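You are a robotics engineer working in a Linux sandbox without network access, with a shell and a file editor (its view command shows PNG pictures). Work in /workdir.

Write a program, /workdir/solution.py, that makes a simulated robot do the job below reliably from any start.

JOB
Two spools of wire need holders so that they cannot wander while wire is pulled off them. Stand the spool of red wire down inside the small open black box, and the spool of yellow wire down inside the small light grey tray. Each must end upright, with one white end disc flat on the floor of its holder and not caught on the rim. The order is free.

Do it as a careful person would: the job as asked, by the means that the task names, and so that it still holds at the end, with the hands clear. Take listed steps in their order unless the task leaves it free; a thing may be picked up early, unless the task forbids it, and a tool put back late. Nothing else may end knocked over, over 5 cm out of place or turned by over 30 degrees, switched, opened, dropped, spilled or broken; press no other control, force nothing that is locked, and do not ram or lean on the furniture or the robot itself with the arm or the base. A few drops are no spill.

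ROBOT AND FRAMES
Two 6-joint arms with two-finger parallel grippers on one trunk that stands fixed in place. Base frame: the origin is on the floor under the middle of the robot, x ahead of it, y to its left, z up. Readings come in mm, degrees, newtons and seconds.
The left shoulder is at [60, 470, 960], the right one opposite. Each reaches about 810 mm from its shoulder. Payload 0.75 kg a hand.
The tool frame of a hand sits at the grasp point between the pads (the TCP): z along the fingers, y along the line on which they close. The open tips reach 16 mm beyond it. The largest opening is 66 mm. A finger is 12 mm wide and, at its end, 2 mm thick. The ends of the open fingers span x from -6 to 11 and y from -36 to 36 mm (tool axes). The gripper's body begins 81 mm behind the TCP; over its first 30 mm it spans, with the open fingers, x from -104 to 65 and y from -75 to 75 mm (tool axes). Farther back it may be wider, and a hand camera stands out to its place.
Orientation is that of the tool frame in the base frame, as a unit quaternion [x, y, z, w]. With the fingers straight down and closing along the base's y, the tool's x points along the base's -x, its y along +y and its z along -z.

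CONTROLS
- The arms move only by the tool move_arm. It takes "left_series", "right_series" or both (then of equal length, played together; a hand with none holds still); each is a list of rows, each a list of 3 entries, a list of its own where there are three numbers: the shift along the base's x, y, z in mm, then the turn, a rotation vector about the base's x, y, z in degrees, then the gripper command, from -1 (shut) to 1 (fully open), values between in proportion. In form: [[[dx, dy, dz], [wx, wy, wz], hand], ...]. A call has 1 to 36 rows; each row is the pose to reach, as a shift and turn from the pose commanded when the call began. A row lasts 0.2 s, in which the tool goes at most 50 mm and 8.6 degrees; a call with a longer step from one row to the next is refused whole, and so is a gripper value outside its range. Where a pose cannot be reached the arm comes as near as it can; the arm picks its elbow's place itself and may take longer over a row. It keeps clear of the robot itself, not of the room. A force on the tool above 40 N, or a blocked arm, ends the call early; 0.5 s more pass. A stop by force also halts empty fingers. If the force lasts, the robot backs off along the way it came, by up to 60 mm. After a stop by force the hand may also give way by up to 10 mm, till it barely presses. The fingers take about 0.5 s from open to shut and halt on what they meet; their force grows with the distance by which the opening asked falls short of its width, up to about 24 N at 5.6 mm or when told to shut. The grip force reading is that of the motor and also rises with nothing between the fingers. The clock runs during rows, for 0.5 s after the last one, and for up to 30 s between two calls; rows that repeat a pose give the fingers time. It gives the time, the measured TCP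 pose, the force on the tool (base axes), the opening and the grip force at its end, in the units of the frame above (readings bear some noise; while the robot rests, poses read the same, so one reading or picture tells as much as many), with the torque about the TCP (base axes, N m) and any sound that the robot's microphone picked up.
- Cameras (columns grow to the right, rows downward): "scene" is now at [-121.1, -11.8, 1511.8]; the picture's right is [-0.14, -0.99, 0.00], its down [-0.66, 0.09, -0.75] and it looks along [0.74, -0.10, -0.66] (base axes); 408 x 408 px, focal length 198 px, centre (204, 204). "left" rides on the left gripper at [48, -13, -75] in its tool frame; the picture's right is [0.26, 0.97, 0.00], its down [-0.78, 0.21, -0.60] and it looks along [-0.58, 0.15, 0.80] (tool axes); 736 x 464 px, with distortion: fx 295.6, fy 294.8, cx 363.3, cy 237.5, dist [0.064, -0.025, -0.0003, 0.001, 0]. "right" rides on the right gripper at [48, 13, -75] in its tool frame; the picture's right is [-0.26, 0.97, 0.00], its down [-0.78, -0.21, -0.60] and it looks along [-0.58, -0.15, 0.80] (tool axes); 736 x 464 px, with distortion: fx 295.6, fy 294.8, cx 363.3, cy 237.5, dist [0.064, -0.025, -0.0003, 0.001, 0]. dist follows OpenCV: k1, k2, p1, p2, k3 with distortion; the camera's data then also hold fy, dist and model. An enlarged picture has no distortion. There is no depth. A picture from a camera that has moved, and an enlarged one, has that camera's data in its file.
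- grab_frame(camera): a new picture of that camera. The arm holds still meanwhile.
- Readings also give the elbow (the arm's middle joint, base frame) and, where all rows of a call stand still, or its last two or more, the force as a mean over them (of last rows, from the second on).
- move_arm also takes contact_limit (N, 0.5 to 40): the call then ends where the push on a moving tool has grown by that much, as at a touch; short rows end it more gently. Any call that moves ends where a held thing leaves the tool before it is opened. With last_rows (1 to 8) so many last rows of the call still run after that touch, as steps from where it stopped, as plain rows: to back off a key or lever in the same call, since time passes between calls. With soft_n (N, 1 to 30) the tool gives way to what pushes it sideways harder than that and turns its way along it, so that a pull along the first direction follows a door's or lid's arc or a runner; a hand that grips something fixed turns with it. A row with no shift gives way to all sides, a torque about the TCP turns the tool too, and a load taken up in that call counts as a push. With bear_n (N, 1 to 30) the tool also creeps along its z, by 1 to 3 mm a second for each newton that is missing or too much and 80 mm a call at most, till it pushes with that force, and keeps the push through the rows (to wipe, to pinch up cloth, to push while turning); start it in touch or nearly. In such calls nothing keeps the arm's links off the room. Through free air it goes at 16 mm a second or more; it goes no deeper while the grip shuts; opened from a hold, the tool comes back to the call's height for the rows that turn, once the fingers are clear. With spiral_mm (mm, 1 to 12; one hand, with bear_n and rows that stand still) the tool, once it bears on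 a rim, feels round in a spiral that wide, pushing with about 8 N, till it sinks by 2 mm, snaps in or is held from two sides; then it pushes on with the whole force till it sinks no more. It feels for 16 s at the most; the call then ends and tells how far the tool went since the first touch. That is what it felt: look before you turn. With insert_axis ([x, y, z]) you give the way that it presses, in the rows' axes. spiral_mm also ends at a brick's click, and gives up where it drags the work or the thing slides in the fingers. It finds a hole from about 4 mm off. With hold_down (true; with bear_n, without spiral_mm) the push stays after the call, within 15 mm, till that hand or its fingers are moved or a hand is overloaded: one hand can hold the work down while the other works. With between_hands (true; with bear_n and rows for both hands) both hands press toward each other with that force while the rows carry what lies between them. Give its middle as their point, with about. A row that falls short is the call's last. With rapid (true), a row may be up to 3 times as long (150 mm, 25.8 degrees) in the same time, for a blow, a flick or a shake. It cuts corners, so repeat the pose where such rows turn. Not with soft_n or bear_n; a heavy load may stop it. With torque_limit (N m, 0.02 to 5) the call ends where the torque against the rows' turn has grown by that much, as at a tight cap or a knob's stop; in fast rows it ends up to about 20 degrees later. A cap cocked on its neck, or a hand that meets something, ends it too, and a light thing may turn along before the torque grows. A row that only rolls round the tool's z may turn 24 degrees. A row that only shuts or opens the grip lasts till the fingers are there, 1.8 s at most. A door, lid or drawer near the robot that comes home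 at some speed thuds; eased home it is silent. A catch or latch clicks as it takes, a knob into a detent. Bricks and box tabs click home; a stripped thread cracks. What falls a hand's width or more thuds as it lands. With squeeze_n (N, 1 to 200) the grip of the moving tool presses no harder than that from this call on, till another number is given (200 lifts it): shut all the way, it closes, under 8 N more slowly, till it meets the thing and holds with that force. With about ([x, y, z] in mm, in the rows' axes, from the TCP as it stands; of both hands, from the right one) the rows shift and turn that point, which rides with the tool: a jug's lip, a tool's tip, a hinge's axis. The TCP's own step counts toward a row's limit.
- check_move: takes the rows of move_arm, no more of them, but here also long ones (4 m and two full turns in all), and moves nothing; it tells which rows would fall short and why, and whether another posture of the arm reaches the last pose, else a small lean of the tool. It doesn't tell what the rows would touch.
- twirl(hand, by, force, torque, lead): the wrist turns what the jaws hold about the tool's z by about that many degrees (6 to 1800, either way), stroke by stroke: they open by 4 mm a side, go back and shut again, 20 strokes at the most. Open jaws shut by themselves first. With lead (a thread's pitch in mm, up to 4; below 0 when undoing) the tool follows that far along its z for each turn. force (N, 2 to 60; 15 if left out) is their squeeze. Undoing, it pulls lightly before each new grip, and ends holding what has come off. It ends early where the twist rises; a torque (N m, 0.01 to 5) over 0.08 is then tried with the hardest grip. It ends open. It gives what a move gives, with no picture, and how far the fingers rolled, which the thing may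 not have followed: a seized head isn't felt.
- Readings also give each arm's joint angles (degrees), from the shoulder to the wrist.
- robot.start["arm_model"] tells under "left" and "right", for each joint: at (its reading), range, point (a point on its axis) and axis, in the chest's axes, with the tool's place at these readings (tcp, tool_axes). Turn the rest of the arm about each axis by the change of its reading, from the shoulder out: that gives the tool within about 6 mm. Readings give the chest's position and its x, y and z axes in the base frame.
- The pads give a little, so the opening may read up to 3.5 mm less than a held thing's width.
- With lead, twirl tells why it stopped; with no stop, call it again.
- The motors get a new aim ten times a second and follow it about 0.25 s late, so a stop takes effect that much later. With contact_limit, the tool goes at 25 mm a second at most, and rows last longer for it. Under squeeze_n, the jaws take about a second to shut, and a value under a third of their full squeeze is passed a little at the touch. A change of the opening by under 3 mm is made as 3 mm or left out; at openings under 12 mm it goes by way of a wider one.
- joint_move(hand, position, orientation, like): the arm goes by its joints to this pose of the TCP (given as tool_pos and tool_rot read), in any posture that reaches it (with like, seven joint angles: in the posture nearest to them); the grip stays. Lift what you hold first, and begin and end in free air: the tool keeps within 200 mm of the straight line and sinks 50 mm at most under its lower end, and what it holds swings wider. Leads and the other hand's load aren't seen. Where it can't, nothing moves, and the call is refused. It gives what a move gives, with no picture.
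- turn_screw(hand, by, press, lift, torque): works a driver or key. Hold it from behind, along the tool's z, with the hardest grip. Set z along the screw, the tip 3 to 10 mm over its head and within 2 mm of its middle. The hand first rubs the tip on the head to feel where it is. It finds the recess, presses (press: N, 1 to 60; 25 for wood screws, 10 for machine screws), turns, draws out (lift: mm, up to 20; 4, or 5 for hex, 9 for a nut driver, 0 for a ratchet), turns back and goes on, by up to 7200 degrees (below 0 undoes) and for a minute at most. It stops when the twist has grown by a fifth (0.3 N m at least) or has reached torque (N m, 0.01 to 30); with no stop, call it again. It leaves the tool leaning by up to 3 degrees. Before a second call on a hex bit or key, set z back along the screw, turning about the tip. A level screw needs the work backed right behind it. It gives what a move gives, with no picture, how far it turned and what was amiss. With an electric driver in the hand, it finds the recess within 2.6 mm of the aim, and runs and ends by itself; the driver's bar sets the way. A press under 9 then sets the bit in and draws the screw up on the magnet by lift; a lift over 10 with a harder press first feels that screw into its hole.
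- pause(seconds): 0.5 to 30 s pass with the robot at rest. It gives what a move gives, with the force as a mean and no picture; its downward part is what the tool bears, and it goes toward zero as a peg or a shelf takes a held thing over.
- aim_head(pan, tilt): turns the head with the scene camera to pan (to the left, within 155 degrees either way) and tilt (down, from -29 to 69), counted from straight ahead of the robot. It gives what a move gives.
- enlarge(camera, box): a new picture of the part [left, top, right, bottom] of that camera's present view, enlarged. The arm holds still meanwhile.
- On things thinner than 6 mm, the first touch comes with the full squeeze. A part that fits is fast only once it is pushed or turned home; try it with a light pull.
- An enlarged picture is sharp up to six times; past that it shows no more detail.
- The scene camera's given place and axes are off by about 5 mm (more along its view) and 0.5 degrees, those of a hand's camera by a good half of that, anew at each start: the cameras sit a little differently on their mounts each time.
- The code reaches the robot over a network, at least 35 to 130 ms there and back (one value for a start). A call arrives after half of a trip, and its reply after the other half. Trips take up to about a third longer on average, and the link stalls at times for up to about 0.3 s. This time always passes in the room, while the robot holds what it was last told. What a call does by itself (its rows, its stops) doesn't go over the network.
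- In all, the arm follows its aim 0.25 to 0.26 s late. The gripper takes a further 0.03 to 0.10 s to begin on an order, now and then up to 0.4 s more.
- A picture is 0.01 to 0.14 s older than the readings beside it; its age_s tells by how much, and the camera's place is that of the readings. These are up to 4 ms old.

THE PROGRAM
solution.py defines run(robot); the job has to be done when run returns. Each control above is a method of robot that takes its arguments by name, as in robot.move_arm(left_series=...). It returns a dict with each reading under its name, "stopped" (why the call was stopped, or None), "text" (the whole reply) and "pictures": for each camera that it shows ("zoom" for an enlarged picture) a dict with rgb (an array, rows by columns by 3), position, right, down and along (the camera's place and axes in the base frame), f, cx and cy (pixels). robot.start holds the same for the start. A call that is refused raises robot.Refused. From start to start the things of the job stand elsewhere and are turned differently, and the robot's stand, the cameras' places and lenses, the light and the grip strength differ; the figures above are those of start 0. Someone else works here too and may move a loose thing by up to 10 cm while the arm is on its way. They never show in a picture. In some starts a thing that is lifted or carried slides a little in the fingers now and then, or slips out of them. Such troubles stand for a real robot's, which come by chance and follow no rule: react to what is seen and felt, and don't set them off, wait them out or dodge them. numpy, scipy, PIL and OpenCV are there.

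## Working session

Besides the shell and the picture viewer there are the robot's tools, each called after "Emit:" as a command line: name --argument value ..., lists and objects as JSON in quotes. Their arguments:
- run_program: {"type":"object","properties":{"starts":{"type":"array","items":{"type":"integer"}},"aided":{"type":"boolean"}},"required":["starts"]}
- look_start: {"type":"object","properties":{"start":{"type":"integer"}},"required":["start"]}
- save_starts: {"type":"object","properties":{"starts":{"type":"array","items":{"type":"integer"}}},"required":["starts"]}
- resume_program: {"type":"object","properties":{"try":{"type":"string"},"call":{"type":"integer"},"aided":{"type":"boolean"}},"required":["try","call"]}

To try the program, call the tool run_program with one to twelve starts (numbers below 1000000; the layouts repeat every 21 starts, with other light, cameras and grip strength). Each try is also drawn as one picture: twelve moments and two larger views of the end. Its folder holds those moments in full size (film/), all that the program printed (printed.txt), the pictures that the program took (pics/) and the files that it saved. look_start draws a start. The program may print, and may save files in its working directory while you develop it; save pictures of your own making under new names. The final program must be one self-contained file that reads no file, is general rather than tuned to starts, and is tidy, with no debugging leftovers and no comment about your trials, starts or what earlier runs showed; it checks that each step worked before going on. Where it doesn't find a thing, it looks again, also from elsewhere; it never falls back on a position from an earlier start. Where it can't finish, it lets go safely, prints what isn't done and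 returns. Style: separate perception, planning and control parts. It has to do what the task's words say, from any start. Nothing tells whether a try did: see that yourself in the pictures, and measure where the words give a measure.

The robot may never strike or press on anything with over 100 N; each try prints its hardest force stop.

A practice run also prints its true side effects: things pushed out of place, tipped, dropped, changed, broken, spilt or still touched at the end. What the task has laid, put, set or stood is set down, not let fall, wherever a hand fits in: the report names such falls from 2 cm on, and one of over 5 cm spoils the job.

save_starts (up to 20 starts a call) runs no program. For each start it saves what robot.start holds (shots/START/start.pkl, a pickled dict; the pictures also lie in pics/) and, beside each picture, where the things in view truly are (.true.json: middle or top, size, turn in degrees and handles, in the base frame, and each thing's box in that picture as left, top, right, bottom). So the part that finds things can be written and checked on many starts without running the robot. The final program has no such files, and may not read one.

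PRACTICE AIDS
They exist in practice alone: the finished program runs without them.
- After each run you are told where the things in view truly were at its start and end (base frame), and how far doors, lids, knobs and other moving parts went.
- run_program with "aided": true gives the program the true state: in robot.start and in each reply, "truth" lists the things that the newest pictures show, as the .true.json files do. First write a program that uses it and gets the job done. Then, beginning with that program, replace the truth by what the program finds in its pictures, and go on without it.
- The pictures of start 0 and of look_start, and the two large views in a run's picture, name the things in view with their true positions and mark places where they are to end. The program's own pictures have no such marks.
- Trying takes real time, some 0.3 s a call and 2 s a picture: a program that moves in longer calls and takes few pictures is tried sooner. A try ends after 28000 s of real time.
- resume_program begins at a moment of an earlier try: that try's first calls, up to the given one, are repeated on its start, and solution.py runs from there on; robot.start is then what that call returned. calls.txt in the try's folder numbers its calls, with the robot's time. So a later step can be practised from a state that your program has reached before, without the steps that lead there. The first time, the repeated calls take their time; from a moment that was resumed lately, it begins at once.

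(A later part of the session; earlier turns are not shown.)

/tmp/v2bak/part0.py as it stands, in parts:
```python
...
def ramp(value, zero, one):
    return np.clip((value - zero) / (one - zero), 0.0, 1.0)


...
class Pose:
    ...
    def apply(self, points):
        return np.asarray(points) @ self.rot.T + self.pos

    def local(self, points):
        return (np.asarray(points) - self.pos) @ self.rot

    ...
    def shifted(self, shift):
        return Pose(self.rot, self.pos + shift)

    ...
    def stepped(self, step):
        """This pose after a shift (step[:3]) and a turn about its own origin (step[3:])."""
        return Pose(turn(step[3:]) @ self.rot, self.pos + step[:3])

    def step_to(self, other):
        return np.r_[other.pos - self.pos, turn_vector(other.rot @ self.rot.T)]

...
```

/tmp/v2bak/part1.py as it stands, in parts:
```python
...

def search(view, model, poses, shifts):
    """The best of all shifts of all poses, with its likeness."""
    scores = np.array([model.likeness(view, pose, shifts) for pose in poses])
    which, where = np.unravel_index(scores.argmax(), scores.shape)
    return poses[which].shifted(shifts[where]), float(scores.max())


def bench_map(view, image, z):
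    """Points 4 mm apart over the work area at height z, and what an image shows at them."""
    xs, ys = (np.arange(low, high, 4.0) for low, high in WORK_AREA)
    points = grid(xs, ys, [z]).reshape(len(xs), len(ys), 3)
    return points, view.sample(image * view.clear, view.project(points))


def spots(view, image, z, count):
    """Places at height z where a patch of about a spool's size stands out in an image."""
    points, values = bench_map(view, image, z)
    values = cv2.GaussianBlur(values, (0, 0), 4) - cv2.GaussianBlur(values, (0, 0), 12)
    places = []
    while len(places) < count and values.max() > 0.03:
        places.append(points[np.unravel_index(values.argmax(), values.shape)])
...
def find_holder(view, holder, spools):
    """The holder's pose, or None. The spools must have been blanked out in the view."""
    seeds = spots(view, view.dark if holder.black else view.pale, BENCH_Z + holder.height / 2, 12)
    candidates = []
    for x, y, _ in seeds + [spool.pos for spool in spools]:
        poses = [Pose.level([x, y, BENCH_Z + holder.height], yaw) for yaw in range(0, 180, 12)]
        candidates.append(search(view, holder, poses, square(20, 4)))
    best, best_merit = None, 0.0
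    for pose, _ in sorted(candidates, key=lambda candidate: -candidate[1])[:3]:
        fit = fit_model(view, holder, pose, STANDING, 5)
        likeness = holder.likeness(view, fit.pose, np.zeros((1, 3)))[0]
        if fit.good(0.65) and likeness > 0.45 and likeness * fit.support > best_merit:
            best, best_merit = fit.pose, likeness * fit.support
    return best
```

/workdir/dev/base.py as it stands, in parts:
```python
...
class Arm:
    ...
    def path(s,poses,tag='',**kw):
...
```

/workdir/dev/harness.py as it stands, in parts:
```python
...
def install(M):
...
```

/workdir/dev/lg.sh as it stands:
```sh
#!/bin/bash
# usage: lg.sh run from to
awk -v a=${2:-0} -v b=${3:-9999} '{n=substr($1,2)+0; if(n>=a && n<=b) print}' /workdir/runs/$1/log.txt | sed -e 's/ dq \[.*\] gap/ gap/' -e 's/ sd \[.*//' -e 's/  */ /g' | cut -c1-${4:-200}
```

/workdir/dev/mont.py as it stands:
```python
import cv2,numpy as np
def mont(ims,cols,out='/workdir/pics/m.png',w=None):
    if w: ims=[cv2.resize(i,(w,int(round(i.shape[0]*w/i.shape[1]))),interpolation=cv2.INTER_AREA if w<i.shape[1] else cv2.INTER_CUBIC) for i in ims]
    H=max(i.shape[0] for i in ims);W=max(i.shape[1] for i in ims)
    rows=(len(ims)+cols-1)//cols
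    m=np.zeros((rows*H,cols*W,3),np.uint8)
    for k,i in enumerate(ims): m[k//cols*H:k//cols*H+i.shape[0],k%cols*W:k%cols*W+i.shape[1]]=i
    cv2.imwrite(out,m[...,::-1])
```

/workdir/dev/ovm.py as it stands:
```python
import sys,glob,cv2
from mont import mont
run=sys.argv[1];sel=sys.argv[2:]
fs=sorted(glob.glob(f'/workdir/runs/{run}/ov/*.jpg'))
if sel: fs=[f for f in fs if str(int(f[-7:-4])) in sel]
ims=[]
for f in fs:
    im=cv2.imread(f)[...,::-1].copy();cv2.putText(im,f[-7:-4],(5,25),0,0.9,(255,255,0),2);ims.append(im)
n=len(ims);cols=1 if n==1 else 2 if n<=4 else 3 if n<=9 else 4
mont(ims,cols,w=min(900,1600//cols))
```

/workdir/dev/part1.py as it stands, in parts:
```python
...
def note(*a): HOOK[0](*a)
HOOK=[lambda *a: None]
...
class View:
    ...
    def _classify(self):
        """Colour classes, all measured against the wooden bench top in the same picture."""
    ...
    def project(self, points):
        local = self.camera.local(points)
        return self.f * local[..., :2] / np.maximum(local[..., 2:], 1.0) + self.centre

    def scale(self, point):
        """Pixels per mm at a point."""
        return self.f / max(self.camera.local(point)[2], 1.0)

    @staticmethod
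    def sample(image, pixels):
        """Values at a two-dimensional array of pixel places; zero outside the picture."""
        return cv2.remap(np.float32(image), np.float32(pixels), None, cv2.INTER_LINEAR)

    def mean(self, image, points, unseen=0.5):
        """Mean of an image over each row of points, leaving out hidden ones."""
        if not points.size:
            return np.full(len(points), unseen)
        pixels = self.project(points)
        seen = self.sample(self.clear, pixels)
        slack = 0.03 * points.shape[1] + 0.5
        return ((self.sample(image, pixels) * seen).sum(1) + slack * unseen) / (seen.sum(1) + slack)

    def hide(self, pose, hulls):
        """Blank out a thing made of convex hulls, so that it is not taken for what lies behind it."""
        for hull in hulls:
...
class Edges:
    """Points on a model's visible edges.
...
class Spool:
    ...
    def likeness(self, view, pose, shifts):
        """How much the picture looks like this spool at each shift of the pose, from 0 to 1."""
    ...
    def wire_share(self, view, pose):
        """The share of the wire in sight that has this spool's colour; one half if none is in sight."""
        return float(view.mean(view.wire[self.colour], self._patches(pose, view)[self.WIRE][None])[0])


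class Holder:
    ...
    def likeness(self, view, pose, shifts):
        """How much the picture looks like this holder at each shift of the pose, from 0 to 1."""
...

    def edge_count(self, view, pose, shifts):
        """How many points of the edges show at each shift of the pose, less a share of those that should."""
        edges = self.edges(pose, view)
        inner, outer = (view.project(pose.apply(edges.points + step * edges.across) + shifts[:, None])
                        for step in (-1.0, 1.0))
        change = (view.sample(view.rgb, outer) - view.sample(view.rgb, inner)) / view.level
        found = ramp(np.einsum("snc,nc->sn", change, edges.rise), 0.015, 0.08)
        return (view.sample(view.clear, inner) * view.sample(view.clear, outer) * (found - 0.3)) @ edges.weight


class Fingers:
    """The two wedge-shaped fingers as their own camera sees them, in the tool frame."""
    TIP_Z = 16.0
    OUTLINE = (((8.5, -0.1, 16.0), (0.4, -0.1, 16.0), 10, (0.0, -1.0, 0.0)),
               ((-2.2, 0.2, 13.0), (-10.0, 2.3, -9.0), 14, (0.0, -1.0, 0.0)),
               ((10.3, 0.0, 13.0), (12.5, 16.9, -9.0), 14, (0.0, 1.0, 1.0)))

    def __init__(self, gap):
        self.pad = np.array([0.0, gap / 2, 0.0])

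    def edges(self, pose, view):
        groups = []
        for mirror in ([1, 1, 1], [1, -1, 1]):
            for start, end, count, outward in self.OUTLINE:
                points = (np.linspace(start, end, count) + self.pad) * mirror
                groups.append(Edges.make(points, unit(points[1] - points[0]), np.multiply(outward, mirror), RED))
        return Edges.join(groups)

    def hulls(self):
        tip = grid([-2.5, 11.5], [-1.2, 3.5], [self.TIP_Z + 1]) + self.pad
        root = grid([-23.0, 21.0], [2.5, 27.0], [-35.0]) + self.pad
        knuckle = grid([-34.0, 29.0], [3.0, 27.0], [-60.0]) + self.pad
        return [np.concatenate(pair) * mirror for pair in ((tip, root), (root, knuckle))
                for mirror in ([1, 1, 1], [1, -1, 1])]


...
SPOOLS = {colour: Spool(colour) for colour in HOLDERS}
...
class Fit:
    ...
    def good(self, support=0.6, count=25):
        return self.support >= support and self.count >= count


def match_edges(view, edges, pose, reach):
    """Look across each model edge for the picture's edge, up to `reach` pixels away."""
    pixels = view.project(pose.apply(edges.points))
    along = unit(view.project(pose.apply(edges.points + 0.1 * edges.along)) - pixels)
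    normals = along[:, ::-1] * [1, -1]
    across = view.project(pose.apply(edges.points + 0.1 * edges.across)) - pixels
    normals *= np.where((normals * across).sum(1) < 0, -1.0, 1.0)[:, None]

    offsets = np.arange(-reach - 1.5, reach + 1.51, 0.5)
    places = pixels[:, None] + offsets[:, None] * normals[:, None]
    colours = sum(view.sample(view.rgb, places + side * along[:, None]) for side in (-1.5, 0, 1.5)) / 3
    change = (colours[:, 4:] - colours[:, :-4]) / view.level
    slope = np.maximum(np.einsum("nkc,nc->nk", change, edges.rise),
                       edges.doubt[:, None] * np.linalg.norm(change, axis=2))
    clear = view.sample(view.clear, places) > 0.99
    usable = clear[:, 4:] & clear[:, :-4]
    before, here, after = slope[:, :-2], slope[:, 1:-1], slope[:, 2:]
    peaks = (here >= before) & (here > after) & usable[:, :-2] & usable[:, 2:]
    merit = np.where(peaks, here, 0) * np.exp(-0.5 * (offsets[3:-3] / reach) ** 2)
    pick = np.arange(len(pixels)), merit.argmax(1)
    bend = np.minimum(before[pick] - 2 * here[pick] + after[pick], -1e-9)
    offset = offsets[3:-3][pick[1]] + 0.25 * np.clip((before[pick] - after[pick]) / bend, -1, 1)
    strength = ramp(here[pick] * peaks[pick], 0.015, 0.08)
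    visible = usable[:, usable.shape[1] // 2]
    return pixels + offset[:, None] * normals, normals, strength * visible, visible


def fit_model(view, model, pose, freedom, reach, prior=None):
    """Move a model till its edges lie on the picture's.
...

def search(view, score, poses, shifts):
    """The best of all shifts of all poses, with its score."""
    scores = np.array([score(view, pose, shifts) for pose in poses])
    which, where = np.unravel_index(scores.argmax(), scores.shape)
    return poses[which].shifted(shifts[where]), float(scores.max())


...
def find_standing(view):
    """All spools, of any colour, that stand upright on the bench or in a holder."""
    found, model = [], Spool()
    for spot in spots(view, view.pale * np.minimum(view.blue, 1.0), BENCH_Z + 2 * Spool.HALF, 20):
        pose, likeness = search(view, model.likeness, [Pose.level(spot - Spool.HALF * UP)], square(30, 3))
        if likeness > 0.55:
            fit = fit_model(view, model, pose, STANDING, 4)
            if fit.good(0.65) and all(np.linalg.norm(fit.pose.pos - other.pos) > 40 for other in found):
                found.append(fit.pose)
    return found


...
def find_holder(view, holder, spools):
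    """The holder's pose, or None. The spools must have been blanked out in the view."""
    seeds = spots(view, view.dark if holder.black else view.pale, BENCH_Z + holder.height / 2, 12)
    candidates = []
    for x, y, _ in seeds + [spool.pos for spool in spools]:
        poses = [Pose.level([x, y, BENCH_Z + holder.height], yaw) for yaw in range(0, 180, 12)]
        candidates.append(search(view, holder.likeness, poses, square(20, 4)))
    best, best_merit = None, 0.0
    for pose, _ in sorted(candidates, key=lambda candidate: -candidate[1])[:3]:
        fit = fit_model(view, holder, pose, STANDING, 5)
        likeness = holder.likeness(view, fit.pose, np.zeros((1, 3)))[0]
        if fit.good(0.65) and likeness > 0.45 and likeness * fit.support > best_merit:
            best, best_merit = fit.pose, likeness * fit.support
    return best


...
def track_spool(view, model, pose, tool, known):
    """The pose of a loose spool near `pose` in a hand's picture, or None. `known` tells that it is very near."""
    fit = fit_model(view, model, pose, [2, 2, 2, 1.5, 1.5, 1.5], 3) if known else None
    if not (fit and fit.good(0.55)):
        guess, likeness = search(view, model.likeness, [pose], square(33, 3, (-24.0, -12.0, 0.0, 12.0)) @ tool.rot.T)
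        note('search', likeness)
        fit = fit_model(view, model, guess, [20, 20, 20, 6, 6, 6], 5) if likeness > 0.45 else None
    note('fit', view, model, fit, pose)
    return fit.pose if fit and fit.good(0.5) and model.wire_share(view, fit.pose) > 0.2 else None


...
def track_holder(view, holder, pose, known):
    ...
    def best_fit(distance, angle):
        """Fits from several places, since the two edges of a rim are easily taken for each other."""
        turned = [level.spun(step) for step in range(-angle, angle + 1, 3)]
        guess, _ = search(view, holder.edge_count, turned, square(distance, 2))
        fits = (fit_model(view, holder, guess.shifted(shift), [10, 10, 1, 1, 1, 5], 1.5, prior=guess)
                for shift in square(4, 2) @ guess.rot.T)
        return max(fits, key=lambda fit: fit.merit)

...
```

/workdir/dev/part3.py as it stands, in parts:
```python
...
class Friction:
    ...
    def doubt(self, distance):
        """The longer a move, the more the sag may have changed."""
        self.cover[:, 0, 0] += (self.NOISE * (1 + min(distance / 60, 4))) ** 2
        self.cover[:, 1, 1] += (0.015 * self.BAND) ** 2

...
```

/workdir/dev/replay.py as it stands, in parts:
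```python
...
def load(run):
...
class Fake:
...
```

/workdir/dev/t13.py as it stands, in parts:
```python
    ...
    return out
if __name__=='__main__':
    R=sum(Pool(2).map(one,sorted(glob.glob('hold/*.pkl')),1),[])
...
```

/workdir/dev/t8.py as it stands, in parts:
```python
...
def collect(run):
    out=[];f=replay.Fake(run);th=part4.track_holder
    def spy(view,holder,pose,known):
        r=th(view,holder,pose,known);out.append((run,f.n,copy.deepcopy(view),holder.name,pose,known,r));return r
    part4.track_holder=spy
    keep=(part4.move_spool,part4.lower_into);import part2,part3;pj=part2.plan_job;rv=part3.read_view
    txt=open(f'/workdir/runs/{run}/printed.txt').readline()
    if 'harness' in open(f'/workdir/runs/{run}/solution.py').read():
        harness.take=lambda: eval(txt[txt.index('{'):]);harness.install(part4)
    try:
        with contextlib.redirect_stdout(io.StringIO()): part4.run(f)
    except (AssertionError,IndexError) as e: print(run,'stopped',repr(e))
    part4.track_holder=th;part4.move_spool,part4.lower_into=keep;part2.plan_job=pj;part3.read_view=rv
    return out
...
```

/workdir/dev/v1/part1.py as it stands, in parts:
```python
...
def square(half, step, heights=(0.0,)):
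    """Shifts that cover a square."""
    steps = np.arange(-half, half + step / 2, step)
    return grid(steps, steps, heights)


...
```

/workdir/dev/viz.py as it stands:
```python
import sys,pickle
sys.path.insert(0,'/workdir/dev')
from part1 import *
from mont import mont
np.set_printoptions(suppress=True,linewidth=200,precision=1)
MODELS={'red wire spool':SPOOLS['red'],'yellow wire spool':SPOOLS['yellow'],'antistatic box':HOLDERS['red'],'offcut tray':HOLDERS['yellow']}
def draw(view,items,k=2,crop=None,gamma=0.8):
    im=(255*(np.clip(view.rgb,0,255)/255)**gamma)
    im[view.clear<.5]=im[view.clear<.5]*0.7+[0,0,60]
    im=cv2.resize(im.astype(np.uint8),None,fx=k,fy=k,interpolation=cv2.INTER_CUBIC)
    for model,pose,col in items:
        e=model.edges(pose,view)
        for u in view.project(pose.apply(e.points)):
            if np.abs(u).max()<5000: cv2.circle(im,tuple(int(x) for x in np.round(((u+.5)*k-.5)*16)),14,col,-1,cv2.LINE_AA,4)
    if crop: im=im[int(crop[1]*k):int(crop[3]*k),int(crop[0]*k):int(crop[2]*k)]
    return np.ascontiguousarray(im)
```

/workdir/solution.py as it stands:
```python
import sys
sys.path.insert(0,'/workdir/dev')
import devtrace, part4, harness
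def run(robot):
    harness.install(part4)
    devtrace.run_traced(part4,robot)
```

```bash
cd /workdir/dev; for r in 85 93 92; do echo == $r; grep -E "TRUTH|\] plan|parted" ../runs/017_start$r/log.txt | sed -e 's/array//g' -e 's/  */ /g' | cut -c1-85 | tail -n +3; done; echo == 87; ./lg.sh 017_start87 22 32 200 | sed -e 's/array//g' | grep -v " move"; echo == 88; ./lg.sh 017_start88 50 86 170 | sed -e 's/array//g'| grep -v " move"
```

```text
== 85
[15 25.3] TRUTH [('redool', [364.0, 89.0, 779.0], 0, -92.0), ('yelool', [323.0, -40.0
[17 25.3] plan red left True [498.8 216. 790. ] lean 0 gc 0.0 cost 0.47
[36 57.3] parted [537. 234. 825.9] [-0. -0. 1.]
[38 62.1] TRUTH [('redool', [498.0, 213.0, 790.0], 90, -56.0), ('yelool', [323.0, -40
[55 88.2] plan red left False [434. 316. 760.] lean 0.0 gc 70.0 cost 93.47
[72 114.4] parted [434.7 315.6 789.2] [-0.8 -0.6 -0. ]
[74 118.4] TRUTH [('redool', [434.0, 317.0, 788.0], 90, -54.0), ('yelool', [323.0, -4
[76 118.4] plan red left False [390. 144. 760.] lean -50 gc 0.0 cost 47.79
[93 153.8] parted [391.1 143. 787.6] [-0.3 0.2 0.9]
[95 159.4] TRUTH [('redool', [389.0, 139.0, 779.0], 0, -141.0), ('yelool', [323.0, -4
[97 159.4] plan red left True [498.2 217.1 790. ] lean 0 gc 0.0 cost 0.48
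[119 192.8] parted [509.8 220.1 781.6] [0. 0. 1.]
[121 197.7] TRUTH [('redool', [509.0, 220.0, 781.0], 0, -130.0), ('yelool', [323.0, -
[124 197.7] TRUTH [('redool', [509.0, 220.0, 781.0], 0, -130.0), ('yelool', [323.0, -
== 93
[15 25.9] TRUTH [('redool', [404.0, 183.0, 779.0], 0, -47.0), ('yelool', [412.0, -73.
[17 25.9] plan red left True [442.8 92.3 790. ] lean 0 gc 0.0 cost 1.0
[35 56.1] parted [458.3 87.2 825.4] [-0. 0. 1.]
[37 61.3] TRUTH [('redool', [461.0, 85.0, 795.0], 47, -45.0), ('yelool', [412.0, -73.
[39 61.3] plan red left False [434. 212. 760.] lean -30 gc 0.0 cost 23.62
[56 98.2] parted [435.7 211.9 781.8] [-0. 0. 1.]
[58 103.5] TRUTH [('redool', [434.0, 209.0, 779.0], 0, 36.0), ('yelool', [412.0, -73.
[60 103.5] plan red left True [443.4 92.3 790. ] lean 0 gc 0.0 cost 0.94
[82 137.9] parted [457.9 94.7 780.5] [-0. 0. 1.]
[84 143.3] TRUTH [('redool', [455.0, 91.0, 781.0], 0, 12.0), ('yelool', [412.0, -73.0
[87 143.3] TRUTH [('redool', [455.0, 91.0, 781.0], 0, 12.0), ('yelool', [412.0, -73.0
== 92
[25 38.9] parted [544. 136.6 825.9] [-0. 0. 1.]
[27 45.1] TRUTH [('redool', [533.0, 83.0, 788.0], 90, -179.0), ('yelool', [388.0, -79
[29 45.1] plan red left False [410. 172. 760.] lean 0.0 gc 70.0 cost 80.51
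[47 78.3] parted [410.3 171.8 788.8] [-1. -0.3 -0. ]
[49 82.4] TRUTH [('redool', [415.0, 158.0, 788.0], 90, -68.0), ('yelool', [388.0, -79
[51 82.4] plan red left False [350. 240. 760.] lean -50 gc 0.0 cost 49.87
[68 116.2] parted [350.4 239.7 788.6] [-0.3 0.1 0.9]
[70 120.5] TRUTH [('redool', [342.0, 239.0, 779.0], 0, -53.0), ('yelool', [388.0, -79
[72 120.5] plan red left True [538.1 166.5 790. ] lean 0 gc 0.0 cost 2.12
[94 154.9] parted [543.9 176.5 780.8] [ 0. -0. 1.]
[96 160.6] TRUTH [('redool', [543.0, 175.0, 781.0], 0, -78.0), ('yelool', [388.0, -79
[99 160.6] TRUTH [('redool', [543.0, 175.0, 781.0], 0, -78.0), ('yelool', [388.0, -79
== 87
[25 38.7] parted [511.4 121.9 827.1] [ 0. -0. 1.]
[27 44.7] TRUTH [('redool', [562.0, 87.0, 788.0], 90, -124.0), ('yelool', [322.0, -32.0, 779.0], 0, -76.0), ('offray', [417.0, -138.0, 770.0], 0, 16.0), ('antbox', [474.0, 152.0, 775.0], 0, -33.0)]
[28 44.7] spool Spool sup 0.88 n 139 d [ 0.6 -0.1 0. 8.8 -5. -3.4] merit 90
[28 44.7] likeness 0.88 wire 0.98 tilt 90.39
[29 44.7] spool Spool sup 1.00 n 151 d [-0.2 -0. -0. -0.3 -0. -1. ] merit 107
[29 44.7] likeness 0.98 wire 0.98 tilt 0.26
[29 44.7] scene {'red': (([559.7, 85.5, 788. ]), 90, -33), 'yellow': (([320.4, -34.3, 779. ]), 0, 0)} {'red': (([471.4, 150.4, 790. ]), 147), 'yellow': (([ 415.9, -140.7, 780. ]), 
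[30 44.7] TRUTH [('redool', [562.0, 87.0, 788.0], 90, -124.0), ('yelool', [322.0, -32.0, 779.0], 0, -76.0), ('offray', [417.0, -138.0, 770.0], 0, 16.0), ('antbox', [474.0, 152.0, 775.0], 0, -33.0)]
[31 44.7] spool Spool sup 0.88 n 141 d [ 0.7 -0.1 0. 9.2 -5.2 -3.4] merit 92
[31 44.7] likeness 0.88 wire 0.98 tilt 90.37
[32 44.7] spool Spool sup 1.00 n 152 d [-0.1 -0. -0. -0.3 -0.1 1.7] merit 108
[32 44.7] likeness 0.98 wire 0.98 tilt 0.26
[32 44.7] scene {'red': (([559.7, 85.5, 788. ]), 90, -33), 'yellow': (([320.5, -34.3, 779. ]), 0, 0)} {'red': (([471.4, 150.5, 790. ]), 147), 'yellow': (([ 415.9, -140.7, 780. ]), 
== 88
[50 81.4] TRUTH [('redool', [358.0, 163.0, 779.0], 0, -74.0), ('yelool', [432.0, -210.0, 787.0], 90, 7.0), ('antbox', [364.0, 45.0, 775.0], 0, 23.0), ('offray', [446.0, -
[51 81.4] spool Spool sup 1.00 n 154 d [-0.2 -0.1 -0. -0. -0.3 -6.8] merit 103
[51 81.4] likeness 0.98 wire 0.98 tilt 0.29
[52 81.4] spool Spool sup 0.23 n 25 d [ 2.2 1.7 0. 7.7 -4.6 -6.7] merit -25
[52 81.4] likeness 0.62 wire 0.95 tilt 52.59
[53 81.4] spool Spool sup 0.89 n 141 d [-0.3 1.1 -0. -0.3 5.9 7.6] merit 107
[53 81.4] likeness 0.97 wire 0.98 tilt 90.08
[53 81.4] scene {'red': (([350.3, 155.1, 779. ]), 0, 0), 'yellow': (([ 423.4, -214. , 787.9]), 90, -82)} {'red': (([355.7, 38. , 790. ]), 22), 'yellow': (a
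[53 81.4] plan yellow right False [ 402. -328. 760.] lean -50 gc 0.0 cost 48.0
[56 97.0] search 0.39
[56 97.0] fit NONE
[61 109.3] TRUTH [('redool', [358.0, 163.0, 779.0], 0, -74.0), ('yelool', [432.0, -210.0, 787.0], 90, 7.0), ('antbox', [364.0, 45.0, 775.0], 0, 23.0), ('offray', [446.0, 
[62 109.3] spool Spool sup 1.00 n 155 d [-0.2 -0.1 -0. -0. -0.3 -6.8] merit 103
[62 109.3] likeness 0.98 wire 0.98 tilt 0.28
[63 109.3] spool Spool sup 0.23 n 29 d [ 0.6 1.6 0. 7.6 -1.8 -8.4] merit -26
[63 109.3] likeness 0.63 wire 0.97 tilt 55.33
[64 109.3] spool Spool sup 0.90 n 146 d [-0.3 1.1 -0. -0.7 12.5 7.7] merit 100
[64 109.3] likeness 0.97 wire 0.98 tilt 90.13
[64 109.3] scene {'red': (([350.2, 155.1, 779. ]), 0, 0), 'yellow': (([ 423.4, -214. , 787.9]), 90, -82)} {'red': (([355.7, 38. , 790. ]), 22), 'yellow': (
[64 109.3] plan yellow right False [ 402. -328. 760.] lean -50 gc 0.0 cost 48.38
[67 124.7] search 0.38
[67 124.7] fit NONE
[72 136.9] TRUTH [('redool', [358.0, 163.0, 779.0], 0, -74.0), ('yelool', [432.0, -210.0, 787.0], 90, 7.0), ('antbox', [364.0, 45.0, 775.0], 0, 23.0), ('offray', [446.0, 
[73 136.9] spool Spool sup 1.00 n 153 d [-0.1 -0.1 -0. -0.1 -0.3 -6.6] merit 102
[73 136.9] likeness 0.98 wire 0.98 tilt 0.29
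[74 136.9] spool Spool sup 0.22 n 27 d [ 0.9 1.4 -0. 5.8 -3.1 -9.7] merit -25
[74 136.9] likeness 0.7 wire 0.98 tilt 54.81
[75 136.9] spool Spool sup 0.89 n 142 d [-0.3 1.1 -0. -0.3 4.7 7.5] merit 107
[75 136.9] likeness 0.97 wire 0.98 tilt 90.06
[75 136.9] scene {'red': (([350.3, 155. , 779. ]), 0, 0), 'yellow': (([ 423.4, -214. , 787.9]), 90, -82)} {'red': (([355.7, 38. , 790. ]), 22), 'yellow': (
[75 136.9] plan yellow right False [ 402. -328. 760.] lean -50 gc 0.0 cost 49.22
[78 152.0] search 0.39
[78 152.0] fit NONE
[83 164.6] TRUTH [('redool', [358.0, 163.0, 779.0], 0, -74.0), ('yelool', [432.0, -210.0, 787.0], 90, 7.0), ('antbox', [364.0, 45.0, 775.0], 0, 23.0), ('offray', [446.0, 
[84 164.6] spool Spool sup 1.00 n 155 d [-0.1 -0.1 -0. -0. -0.3 -6.9] merit 103
[84 164.6] likeness 0.98 wire 0.98 tilt 0.29
[85 164.6] spool Spool sup 0.20 n 27 d [ 2.6 1.6 -0. 7.7 -2.9 -8.5] merit -27
[85 164.6] likeness 0.68 wire 0.97 tilt 54.21
[86 164.6] spool Spool sup 0.89 n 144 d [-0.3 1.1 -0. -0.2 3.5 7.5] merit 109
[86 164.6] likeness 0.97 wire 0.98 tilt 90.02
[86 164.6] scene {'red': (([350.3, 155.1, 779. ]), 0, 0), 'yellow': (([ 423.5, -214. , 787.9]), 90, -82)} {'red': (([355.7, 38. , 790. ]), 22), 'yellow': (
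[86 164.6] plan yellow right False [ 402. -328. 760.] lean -50 gc 0.0 cost 50.46
```

```bash
cd /workdir/dev; python3 ovm.py 017_start88 56 53; ./lg.sh 017_start88 53 57 200 | grep move;  ./lg.sh 017_start85 38 56 150 | grep -v " move" | head -30
```

```text
[55 97.0] move right 37 to [ 432.3 -280.2 851.6] err [-0.2 2.6 -2.5 -0.2 1.5 0.7] gap 65.7 
[38 62.1] TRUTH [('redool', [498.0, 213.0, 790.0], 90, -56.0), ('yelool', [323.0, -40.0, 779.0], 0, 57.0), ('antbox', [509.0, 220.0, 775.0], 0, 28.0)]
[39 62.1] spool Spool sup 0.45 n 69 d [ 4.4 1.4 0. 6.6 -0.4 -2.8] merit 6
[39 62.1] likeness 0.72 wire 0.98 tilt 78.34
[40 62.1] spool Spool sup 0.99 n 151 d [ 0.2 -0.2 -0. -1. -0.7 12.2] merit 82
[40 62.1] likeness 0.98 wire 0.98 tilt 1.23
[42 62.1] spool Spool sup 0.47 n 75 d [ 4.3 3. 0. 5.6 -3. -1.6] merit 7
[42 62.1] likeness 0.7 wire 0.98 tilt 80.17
[44 62.1] spool Spool sup 0.38 n 59 d [ 4.9 2.6 0. 10.6 -0.2 -2.8] merit -5
[44 62.1] likeness 0.69 wire 0.98 tilt 80.07
[45 62.1] spool Spool sup 0.24 n 36 d [ 5.8 3.8 -0. 14.6 -9. 4.9] merit -24
[45 62.1] likeness 0.22 wire 0.02 tilt 76.48
[48 62.1] spool Spool sup 0.48 n 74 d [ 5.5 3. 0. 6. -3.3 -0.4] merit 7
[48 62.1] likeness 0.69 wire 0.98 tilt 80.7
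[50 62.1] spool Spool sup 0.45 n 69 d [ 4.4 2.9 0. 3. -3.9 -0.2] merit 2
[50 62.1] likeness 0.7 wire 0.98 tilt 79.8
[51 62.1] spool Spool sup 0.26 n 39 d [ 2.8 3.3 0. 12. -7.7 6.6] merit -25
[51 62.1] likeness 0.23 wire 0.02 tilt 73.76
[54 82.3] spool Spool sup 0.68 n 108 d [-3.3 0.4 0. -3.9 0.6 0. ] merit 35
[54 82.3] likeness 0.69 wire 0.98 tilt 92.51
[55 88.2] scene {'yellow': (array([316. , -40.5, 779. ]), 0, 0), 'red': (array([499. , 216.3, 788.7]), 87, -150)} {'yellow': (array([477.9, -85.1, 780
[55 88.2] plan red left False [434. 316. 760.] lean 0.0 gc 70.0 cost 93.47
```

View /workdir/pics/m.png

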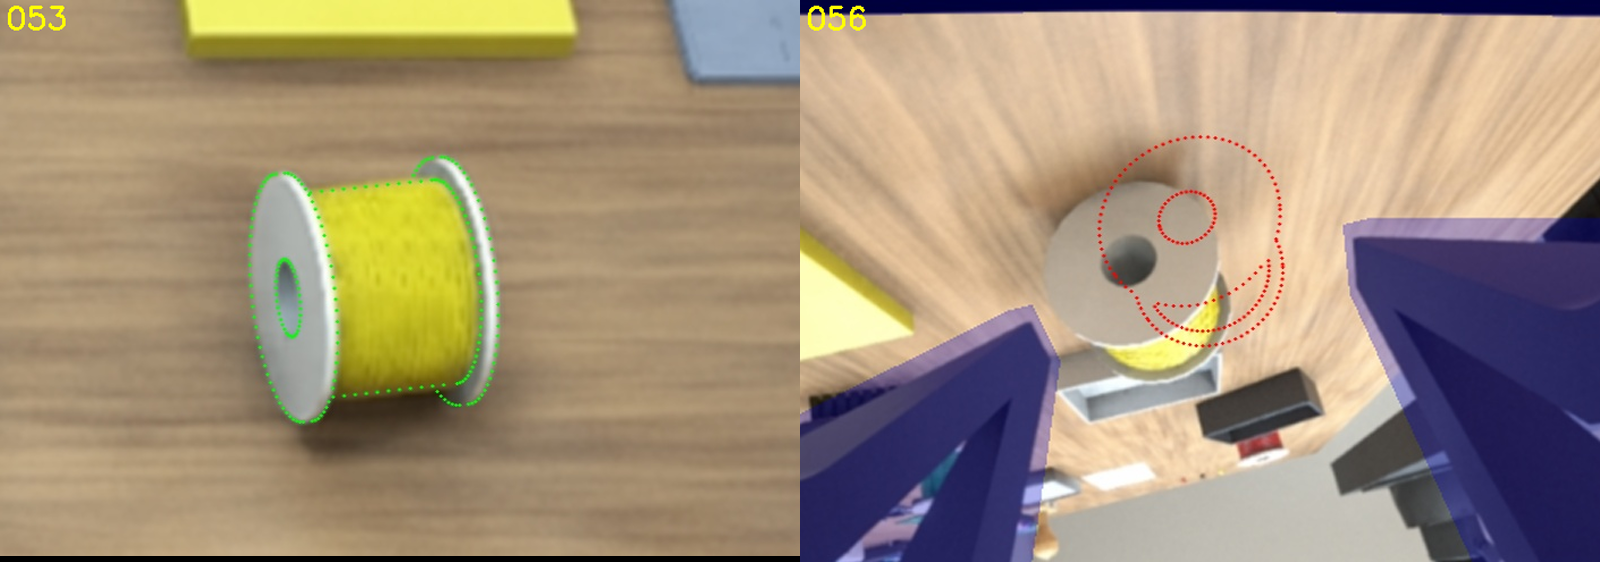

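```bash
cd /workdir/dev; cat > ed.py <<'EOF'
def sub(f,*pairs):
    s=open(f).read()
    for a,b in pairs:
        assert s.count(a)==1,(f,a,s.count(a))
        s=s.replace(a,b)
    open(f,'w').write(s)
EOF
cat > t16.py <<'EOF'
"""collect the hand pictures of pick steps from logs (no replay): view, colour, prior pose, result"""
import sys,pickle,copy,io,contextlib,os
sys.path.insert(0,os.environ.get('SRC','/workdir/dev'));sys.path.append('/workdir/dev')
import part4,replay,harness,numpy as np
def collect(run):
    out=[];f=replay.Fake(run);th=part4.track_spool
    def spy(view,model,pose,tool,known):
        r=th(view,model,pose,tool,known)
        if not known or r is None or len(out)%3==0:
            v=copy.copy(view);v.__dict__={k:copy.copy(x) for k,x in view.__dict__.items() if k in('f','centre','clear','camera','rgb')}
            out.append((run,f.n,v,model.colour,pose,tool,known,r))
        return r
    part4.track_spool=spy
    keep=(part4.move_spool,part4.lower_into);import part2,part3;pj=part2.plan_job;rv=part3.read_view
    txt=open(f'/workdir/runs/{run}/printed.txt').readline()
    if 'harness' in open(f'/workdir/runs/{run}/solution.py').read():
        harness.take=lambda: eval(txt[txt.index('{'):]);harness.install(part4)
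    if run=='017_start88': f.recs=f.recs[:70]
    try:
        with contextlib.redirect_stdout(io.StringIO()): part4.run(f)
    except (AssertionError,IndexError) as e: print(run,'stopped',repr(e))
    part4.track_spool=th;part4.move_spool,part4.lower_into=keep;part2.plan_job=pj;part3.read_view=rv
    return out
if __name__=='__main__':
    os.makedirs('/workdir/dev/spool',exist_ok=True)
    for run in sys.argv[1:]:
        o=collect(run);pickle.dump(o,open(f'/workdir/dev/spool/{run}.pkl','wb'));print(run,len(o))
EOF
export OMP_NUM_THREADS=1; time (python3 t16.py 016_start90 017_start85 017_start88 015_start42 015_start45 015_start52 > /tmp/a.txt 2>&1 & python3 t16.py 017_start92 017_start93 015_start48 015_start64 015_start70 015_start71 > /tmp/b.txt 2>&1; wait); cat /tmp/a.txt /tmp/b.txt
```

```text
{'colour': 'red', 'off': [0, 14]}
016_start90 4
{'colour': 'red', 'off': [30, 0]}
017_start85 8
{'colour': 'yellow', 'off': [0, 20]}
017_start88 stopped IndexError('list index out of range')
017_start88 4
015_start42 7
015_start45 2
015_start52 2
{'colour': 'red', 'off': [5, -38]}
017_start92 5
{'colour': 'red', 'off': [0, -12]}
017_start93 7
015_start48 stopped AssertionError((30, 'pause', 'move_arm'))
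015_start48 4
015_start64 2
015_start70 2
015_start71 2
real	2m30.931s
user	4m20.061s
sys	0m2.210s
```

```bash
cd /workdir/dev; python3 - <<'EOF'
from ed import sub
s=open('part1.py').read()
i=s.index('\n    def edge_count');j=s.index('\n\nclass Fingers')
s=s[:i]+s[j:]
open('part1.py','w').write(s)
sub('part1.py',
('''    @staticmethod
    def join(groups):
        return Edges(*(np.concatenate(parts) for parts in zip(*(vars(group).values() for group in groups))))
''','''    @staticmethod
    def join(groups):
        return Edges(*(np.concatenate(parts) for parts in zip(*(vars(group).values() for group in groups))))

    def contrast(self, changes):
        """How well each of a row of colour changes suits each point."""
        return np.maximum(np.einsum("nkc,nc->nk", changes, self.rise),
                          self.doubt[:, None] * np.linalg.norm(changes, axis=2))
'''),
('''    change = (colours[:, 4:] - colours[:, :-4]) / view.level
    slope = np.maximum(np.einsum("nkc,nc->nk", change, edges.rise),
                       edges.doubt[:, None] * np.linalg.norm(change, axis=2))
''','''    slope = edges.contrast((colours[:, 4:] - colours[:, :-4]) / view.level)
'''),
('''def search(view, score, poses, shifts):
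    """The best of all shifts of all poses, with its score."""
    scores = np.array([score(view, pose, shifts) for pose in poses])
    which, where = np.unravel_index(scores.argmax(), scores.shape)
    return poses[which].shifted(shifts[where]), float(scores.max())
''','''def search(view, model, poses, shifts):
    """Of all shifts of all poses, the one whose colours suit the picture best, with its likeness."""
    scores = np.array([model.likeness(view, pose, shifts) for pose in poses])
    which, where = np.unravel_index(scores.argmax(), scores.shape)
    return poses[which].shifted(shifts[where]), float(scores.max())


def search_edges(view, model, poses, shifts):
    """Of all shifts of all poses, the one at which the most edge points show and the fewest are missing."""
    scores = []
    for pose in poses:
        edges = model.edges(pose, view)
        inner, outer = (view.project(pose.apply(edges.points + step * edges.across)[:, None] + shifts)
                        for step in (-1.0, 1.0))
        contrast = edges.contrast((view.sample(view.rgb, outer) - view.sample(view.rgb, inner)) / view.level)
        visible = view.sample(view.clear, inner) * view.sample(view.clear, outer)
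        scores.append(edges.weight @ (visible * (ramp(contrast, 0.015, 0.08) - 0.3)))
    which, where = np.unravel_index(np.argmax(scores), np.shape(scores))
    return poses[which].shifted(shifts[where])
'''),
('''        guess, _ = search(view, holder.edge_count, turned, square(distance, 2))''','''        guess = search_edges(view, holder, turned, square(distance, 2))'''),
('''        guess, likeness = search(view, model.likeness, [pose], square(33, 3, (-24.0, -12.0, 0.0, 12.0)) @ tool.rot.T)
        note('search', likeness)
        fit = fit_model(view, model, guess, [20, 20, 20, 6, 6, 6], 5) if likeness > 0.45 else None
    note('fit', view, model, fit, pose)
    return fit.pose if fit and fit.good(0.5) and model.wire_share(view, fit.pose) > 0.2 else None
''','''        shifts = square(34, 2, np.arange(-24.0, 13, 6)) @ tool.rot.T
        guesses = search(view, model, [pose], shifts[::3])[0], search_edges(view, model, [pose], shifts)
        fits = [fit_model(view, model, guess, [20, 20, 20, 6, 6, 6], 5) for guess in guesses]
        note('search', [(round(f.support, 2), round(f.merit)) for f in fits])
        fit = max(fits, key=lambda fit: fit.merit)
    note('fit', view, model, fit, pose)
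    return fit.pose if fit.good(0.5) and model.wire_share(view, fit.pose) > 0.2 else None
'''))
s=open('part1.py').read().replace('search(view, model.likeness, ','search(view, model, ').replace('search(view, holder.likeness, ','search(view, holder, ')
open('part1.py','w').write(s)
EOF
cat > t17.py <<'EOF'
from viz import *
import glob,time
from multiprocessing import Pool
log=[]
HOOK[0]=lambda *a: log.append(a)
def one(f):
    out=[];rng=np.random.default_rng(0)
    for run,n,v,colour,pose,tool,known,r in pickle.load(open(f,'rb')):
        v._classify();m=SPOOLS[colour]
        for k in range(2):
            p0=pose if k==0 else (r or pose).stepped(np.r_[rng.uniform(-15,15,2),rng.uniform(-5,5),rng.uniform(-3,3,3)])
            log.clear();t=time.time();p=track_spool(v,m,p0,tool,False);fit=log[-1][3]
            out.append(f"{run} {n} {k} tilt {pose.tilt:.0f} was {r is not None} now {p is not None} {log[0][1]} wire {m.wire_share(v,fit.pose):.2f} d {None if r is None or p is None else round(np.linalg.norm(r.pos-p.pos),1)} t {time.time()-t:.1f}")
            if r is not None and p is not None and np.linalg.norm(r.pos-p.pos)<1 and min(x[0] for x in log[0][1])>0.8: out.pop();out.append(None)
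    return out
if __name__=='__main__':
    R=sum(Pool(2).map(one,sorted(glob.glob('spool/*.pkl')),1),[])
    print('\n'.join(filter(None,R)).replace('np.float64',''));print(len(R))
EOF
OMP_NUM_THREADS=1 python3 t17.py
```

```text
015_start42 11 0 tilt 0 was False now False [((0.11), -37), ((0.18), -25)] wire 0.02 d None t 0.3
015_start42 11 1 tilt 0 was False now False [((0.16), -25), ((0.21), -22)] wire 0.02 d None t 0.3
015_start42 19 0 tilt 0 was True now True [((0.66), 16), ((0.54), -3)] wire 0.98 d 0.8 t 0.3
015_start42 19 1 tilt 0 was True now True [((0.64), 13), ((0.53), -3)] wire 0.98 d 0.7 t 0.4
015_start42 21 0 tilt 0 was True now True [((0.8), 44), ((0.64), 18)] wire 0.96 d 1.5 t 0.4
015_start42 21 1 tilt 0 was True now True [((0.56), 4), ((0.67), 27)] wire 0.96 d 1.8 t 0.4
015_start48 11 0 tilt 0 was False now False [((0.05), -28), ((0.1), -29)] wire 0.50 d None t 0.3
015_start48 11 1 tilt 0 was False now False [((0.04), -27), ((0.08), -25)] wire 0.50 d None t 0.4
016_start90 31 0 tilt 46 was True now True [((0.35), -3), ((1.0), 118)] wire 0.98 d 0.0 t 0.4
017_start85 11 0 tilt 0 was False now False [((0.18), -20), ((0.21), -23)] wire 0.50 d None t 0.3
017_start85 11 1 tilt 0 was False now False [((0.2), -25), ((0.16), -29)] wire 0.02 d None t 0.3
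017_start85 80 0 tilt 89 was True now True [((0.54), 20), ((0.93), 63)] wire 0.50 d 0.1 t 0.4
017_start88 32 0 tilt 93 was True now True [((0.79), 65), ((0.8), 65)] wire 0.98 d 0.2 t 0.4
017_start88 32 1 tilt 93 was True now True [((0.8), 64), ((0.78), 66)] wire 0.98 d 0.1 t 0.4
017_start88 56 0 tilt 90 was False now True [((0.39), 1), ((0.96), 68)] wire 0.97 d None t 0.4
017_start88 56 1 tilt 90 was False now True [((0.95), 67), ((0.95), 69)] wire 0.97 d None t 0.4
017_start88 67 0 tilt 90 was False now True [((0.32), -5), ((0.96), 69)] wire 0.97 d None t 0.4
017_start88 67 1 tilt 90 was False now True [((0.33), -9), ((0.97), 70)] wire 0.97 d None t 0.4
017_start92 55 0 tilt 91 was True now True [((0.71), 33), ((0.87), 65)] wire 0.50 d 1.8 t 0.4
017_start92 55 1 tilt 91 was True now True [((0.38), -2), ((0.91), 70)] wire 0.50 d 1.4 t 0.4
017_start93 11 0 tilt 0 was False now False [((0.14), -30), ((0.37), -7)] wire 0.50 d None t 0.3
017_start93 11 1 tilt 0 was False now False [((0.12), -23), ((0.26), -12)] wire 0.87 d None t 0.3
017_start93 41 1 tilt 47 was True now True [((0.4), -4), ((1.0), 87)] wire 0.50 d 0.0 t 0.3
98
```

```bash
cd /workdir/dev; ./lg.sh 015_start42 17 30 170; python3 ovm.py 015_start42 19 21 23 25
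```

```text
[17 24.7] spool Spool sup 0.99 n 157 d [ 0.1 0.1 -0. 0.4 -0.8 -9.2] merit 98
[17 24.7] likeness 0.98 wire 0.98 tilt 0.9
[17 24.7] scene {'red': (array([470.2, 264.9, 779. ]), 0), 'yellow': (array([509.8, 26.3, 779. ]), 0)} {'red': (array([566.7, 147.4, 790. ]), 37), 'yellow': (array([ 526.
[17 24.7] plan yellow right True [ 526.4 -201.2 780. ] lean 30 gc 12.0 cost 34.63
[18 33.4] move right 21 to [481.7 -1.8 876.3] err [-0.4 2.7 0.6 0.2 0.2 -0.2] gap 66.0 
[19 33.4] search 0.98
[19 33.4] fit Spool sup 0.55 n 85 d [ 2.9 -2.4 -0. 0.4 0.8 -4.2] merit -1
[19 33.4] pick miss 80.0 [0.9 4. 0.1] turn [ 0.2 0.6 -4. ]
[20 35.9] move right 7 to [502.7 11.1 831.3] err [-0.1 -1.5 0.4 -0.1 0.2 0. ] gap 66.0 
[21 35.9] fit Spool sup 0.84 n 130 d [-2.5 -2.6 2.1 -0.5 1.2 0. ] merit 64
[21 35.9] pick miss 28.0 [0.3 0.6 2.5] turn [-0.4 1. -0. ]
[22 38.1] move right 6 to [508. 17.7 817.7] err [ 0.2 1. 1.1 -0. -0.1 0.2] gap 66.0 
[23 38.1] fit Spool sup 0.83 n 131 d [-0.4 -0.5 -0.3 -0.1 0.1 0. ] merit 64
[23 38.1] pick miss 9.0 [1.5 0.6 0.5] turn [-0.7 1. -0.1]
[24 40.1] move right 5 to [510.8 20.2 808.9] err [-0. 0.6 0.3 0.2 -0.4 0.1] gap 66.0 
[25 40.1] fit Spool sup 0.84 n 121 d [ 0.1 -0. -0.2 0. 0.1 0. ] merit 53
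[25 40.1] pick miss 0.0 [0.3 0.5 0.2] turn [-0.7 1. -0.1]
[26 41.7] gap 54.2
[27 43.7] move right 6 to [511.3 19.1 844.8] err [-0.3 -1.6 -8.2 -0.4 0.7 -0. ] gap 54.2 
[28 45.5] move right 5 to [511.2 18.7 853.1] err [-0. -0.3 -0.3 -0.1 0. 0. ] gap 54.2 
[29 45.5] held Spool sup 0.88 n 118 d [-0.4 0. -0.2 1.3 -1.9 -0. ] merit 76
[30 49.5] !! move_arm ['stopped in row 14 (right hand): the held thing left the tool; the commanded pose is now the measured one']
[30 49.5] move right 17 to [ 525.8 -172.2 855.9] err [-0.7 29. 2.7 0.6 -0.6 1.7] gap 0.0 STOP
```

View /workdir/pics/m.png

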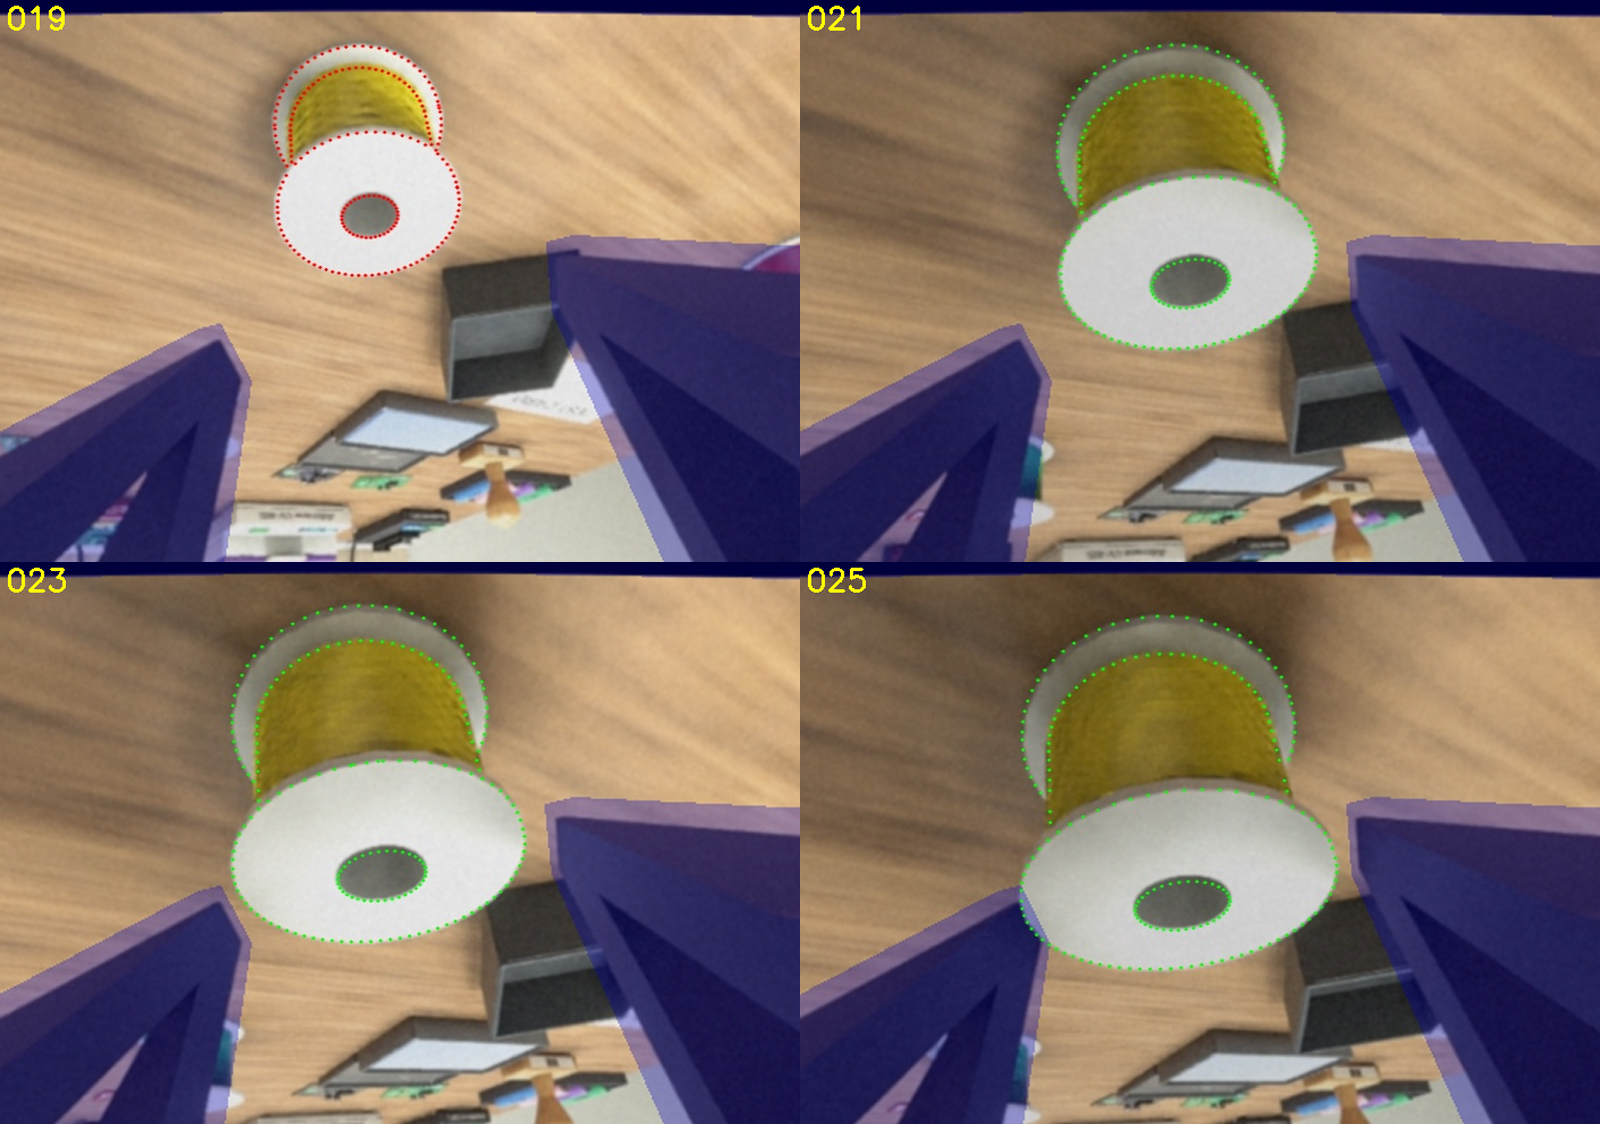

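```bash
cd /workdir/dev; cat > t18.py <<'EOF'
from viz import *
rng=np.random.default_rng(0);ims=[]
for run,n,v,colour,pose,tool,known,r in pickle.load(open('spool/015_start42.pkl','rb')):
    if n not in (19,21): continue
    v._classify();m=SPOOLS[colour]
    fits=[fit_model(v,m,r.stepped(np.r_[rng.normal(0,1.5,3),rng.normal(0,1.5,3)]),[20,20,20,6,6,6],reach,prior=r) for reach in (1,2,3,5) for k in range(8)]
    print(n,[(round(float(f.support),2),round(f.merit)) for f in fits])
    f=max(fits,key=lambda f:f.merit);print(r.step_to(f.pose),v.camera.local(f.pose.pos))
    c=v.project(r.pos);ims+=[draw(v,[(m,p,(255,0,0))],k=5,crop=(c[0]-80,max(c[1]-80,0),c[0]+80,c[1]+80)) for p in (r,f.pose)]
mont(ims[:2],2,w=800)
EOF
python3 t18.py
```

```text
19 [(0.83, 47), (0.55, 0), (0.98, 73), (0.4, -11), (0.86, 55), (0.65, 11), (0.53, -2), (0.39, -13), (0.4, -10), (0.5, -3), (0.76, 36), (0.46, -9), (0.47, -8), (0.64, 12), (0.52, -2), (0.6, 6), (0.49, -6), (0.42, -11), (0.47, -9), (0.54, -2), (0.35, -13), (0.35, -14), (0.44, -9), (0.39, -13), (0.61, 6), (0.53, -1), (0.5, -3), (0.51, -2), (0.5, -3), (0.5, -3), (0.81, 42), (0.51, -3)]
[-1.1 -0.8  1.3  1.  -1.3  4. ] [-10.6 -74.6 162. ]
21 [(0.58, 6), (0.88, 86), (0.85, 59), (0.46, -11), (0.88, 88), (0.84, 70), (0.84, 71), (0.39, 3), (0.48, -5), (0.57, 4), (0.87, 60), (0.59, 4), (0.83, 70), (0.81, 46), (0.5, -5), (0.88, 88), (0.58, 6), (0.59, 5), (0.5, -2), (0.44, -12), (0.44, -12), (0.57, 5), (0.5, -5), (0.45, -11), (0.85, 56), (0.66, 36), (0.85, 59), (0.66, 21), (0.77, 34), (0.54, 2), (0.69, 36), (0.65, 18)]
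[-0.2 -0.1 -0.1  1.1 -1.7 -0.7] [ -3.9 -44.  119.2]
```

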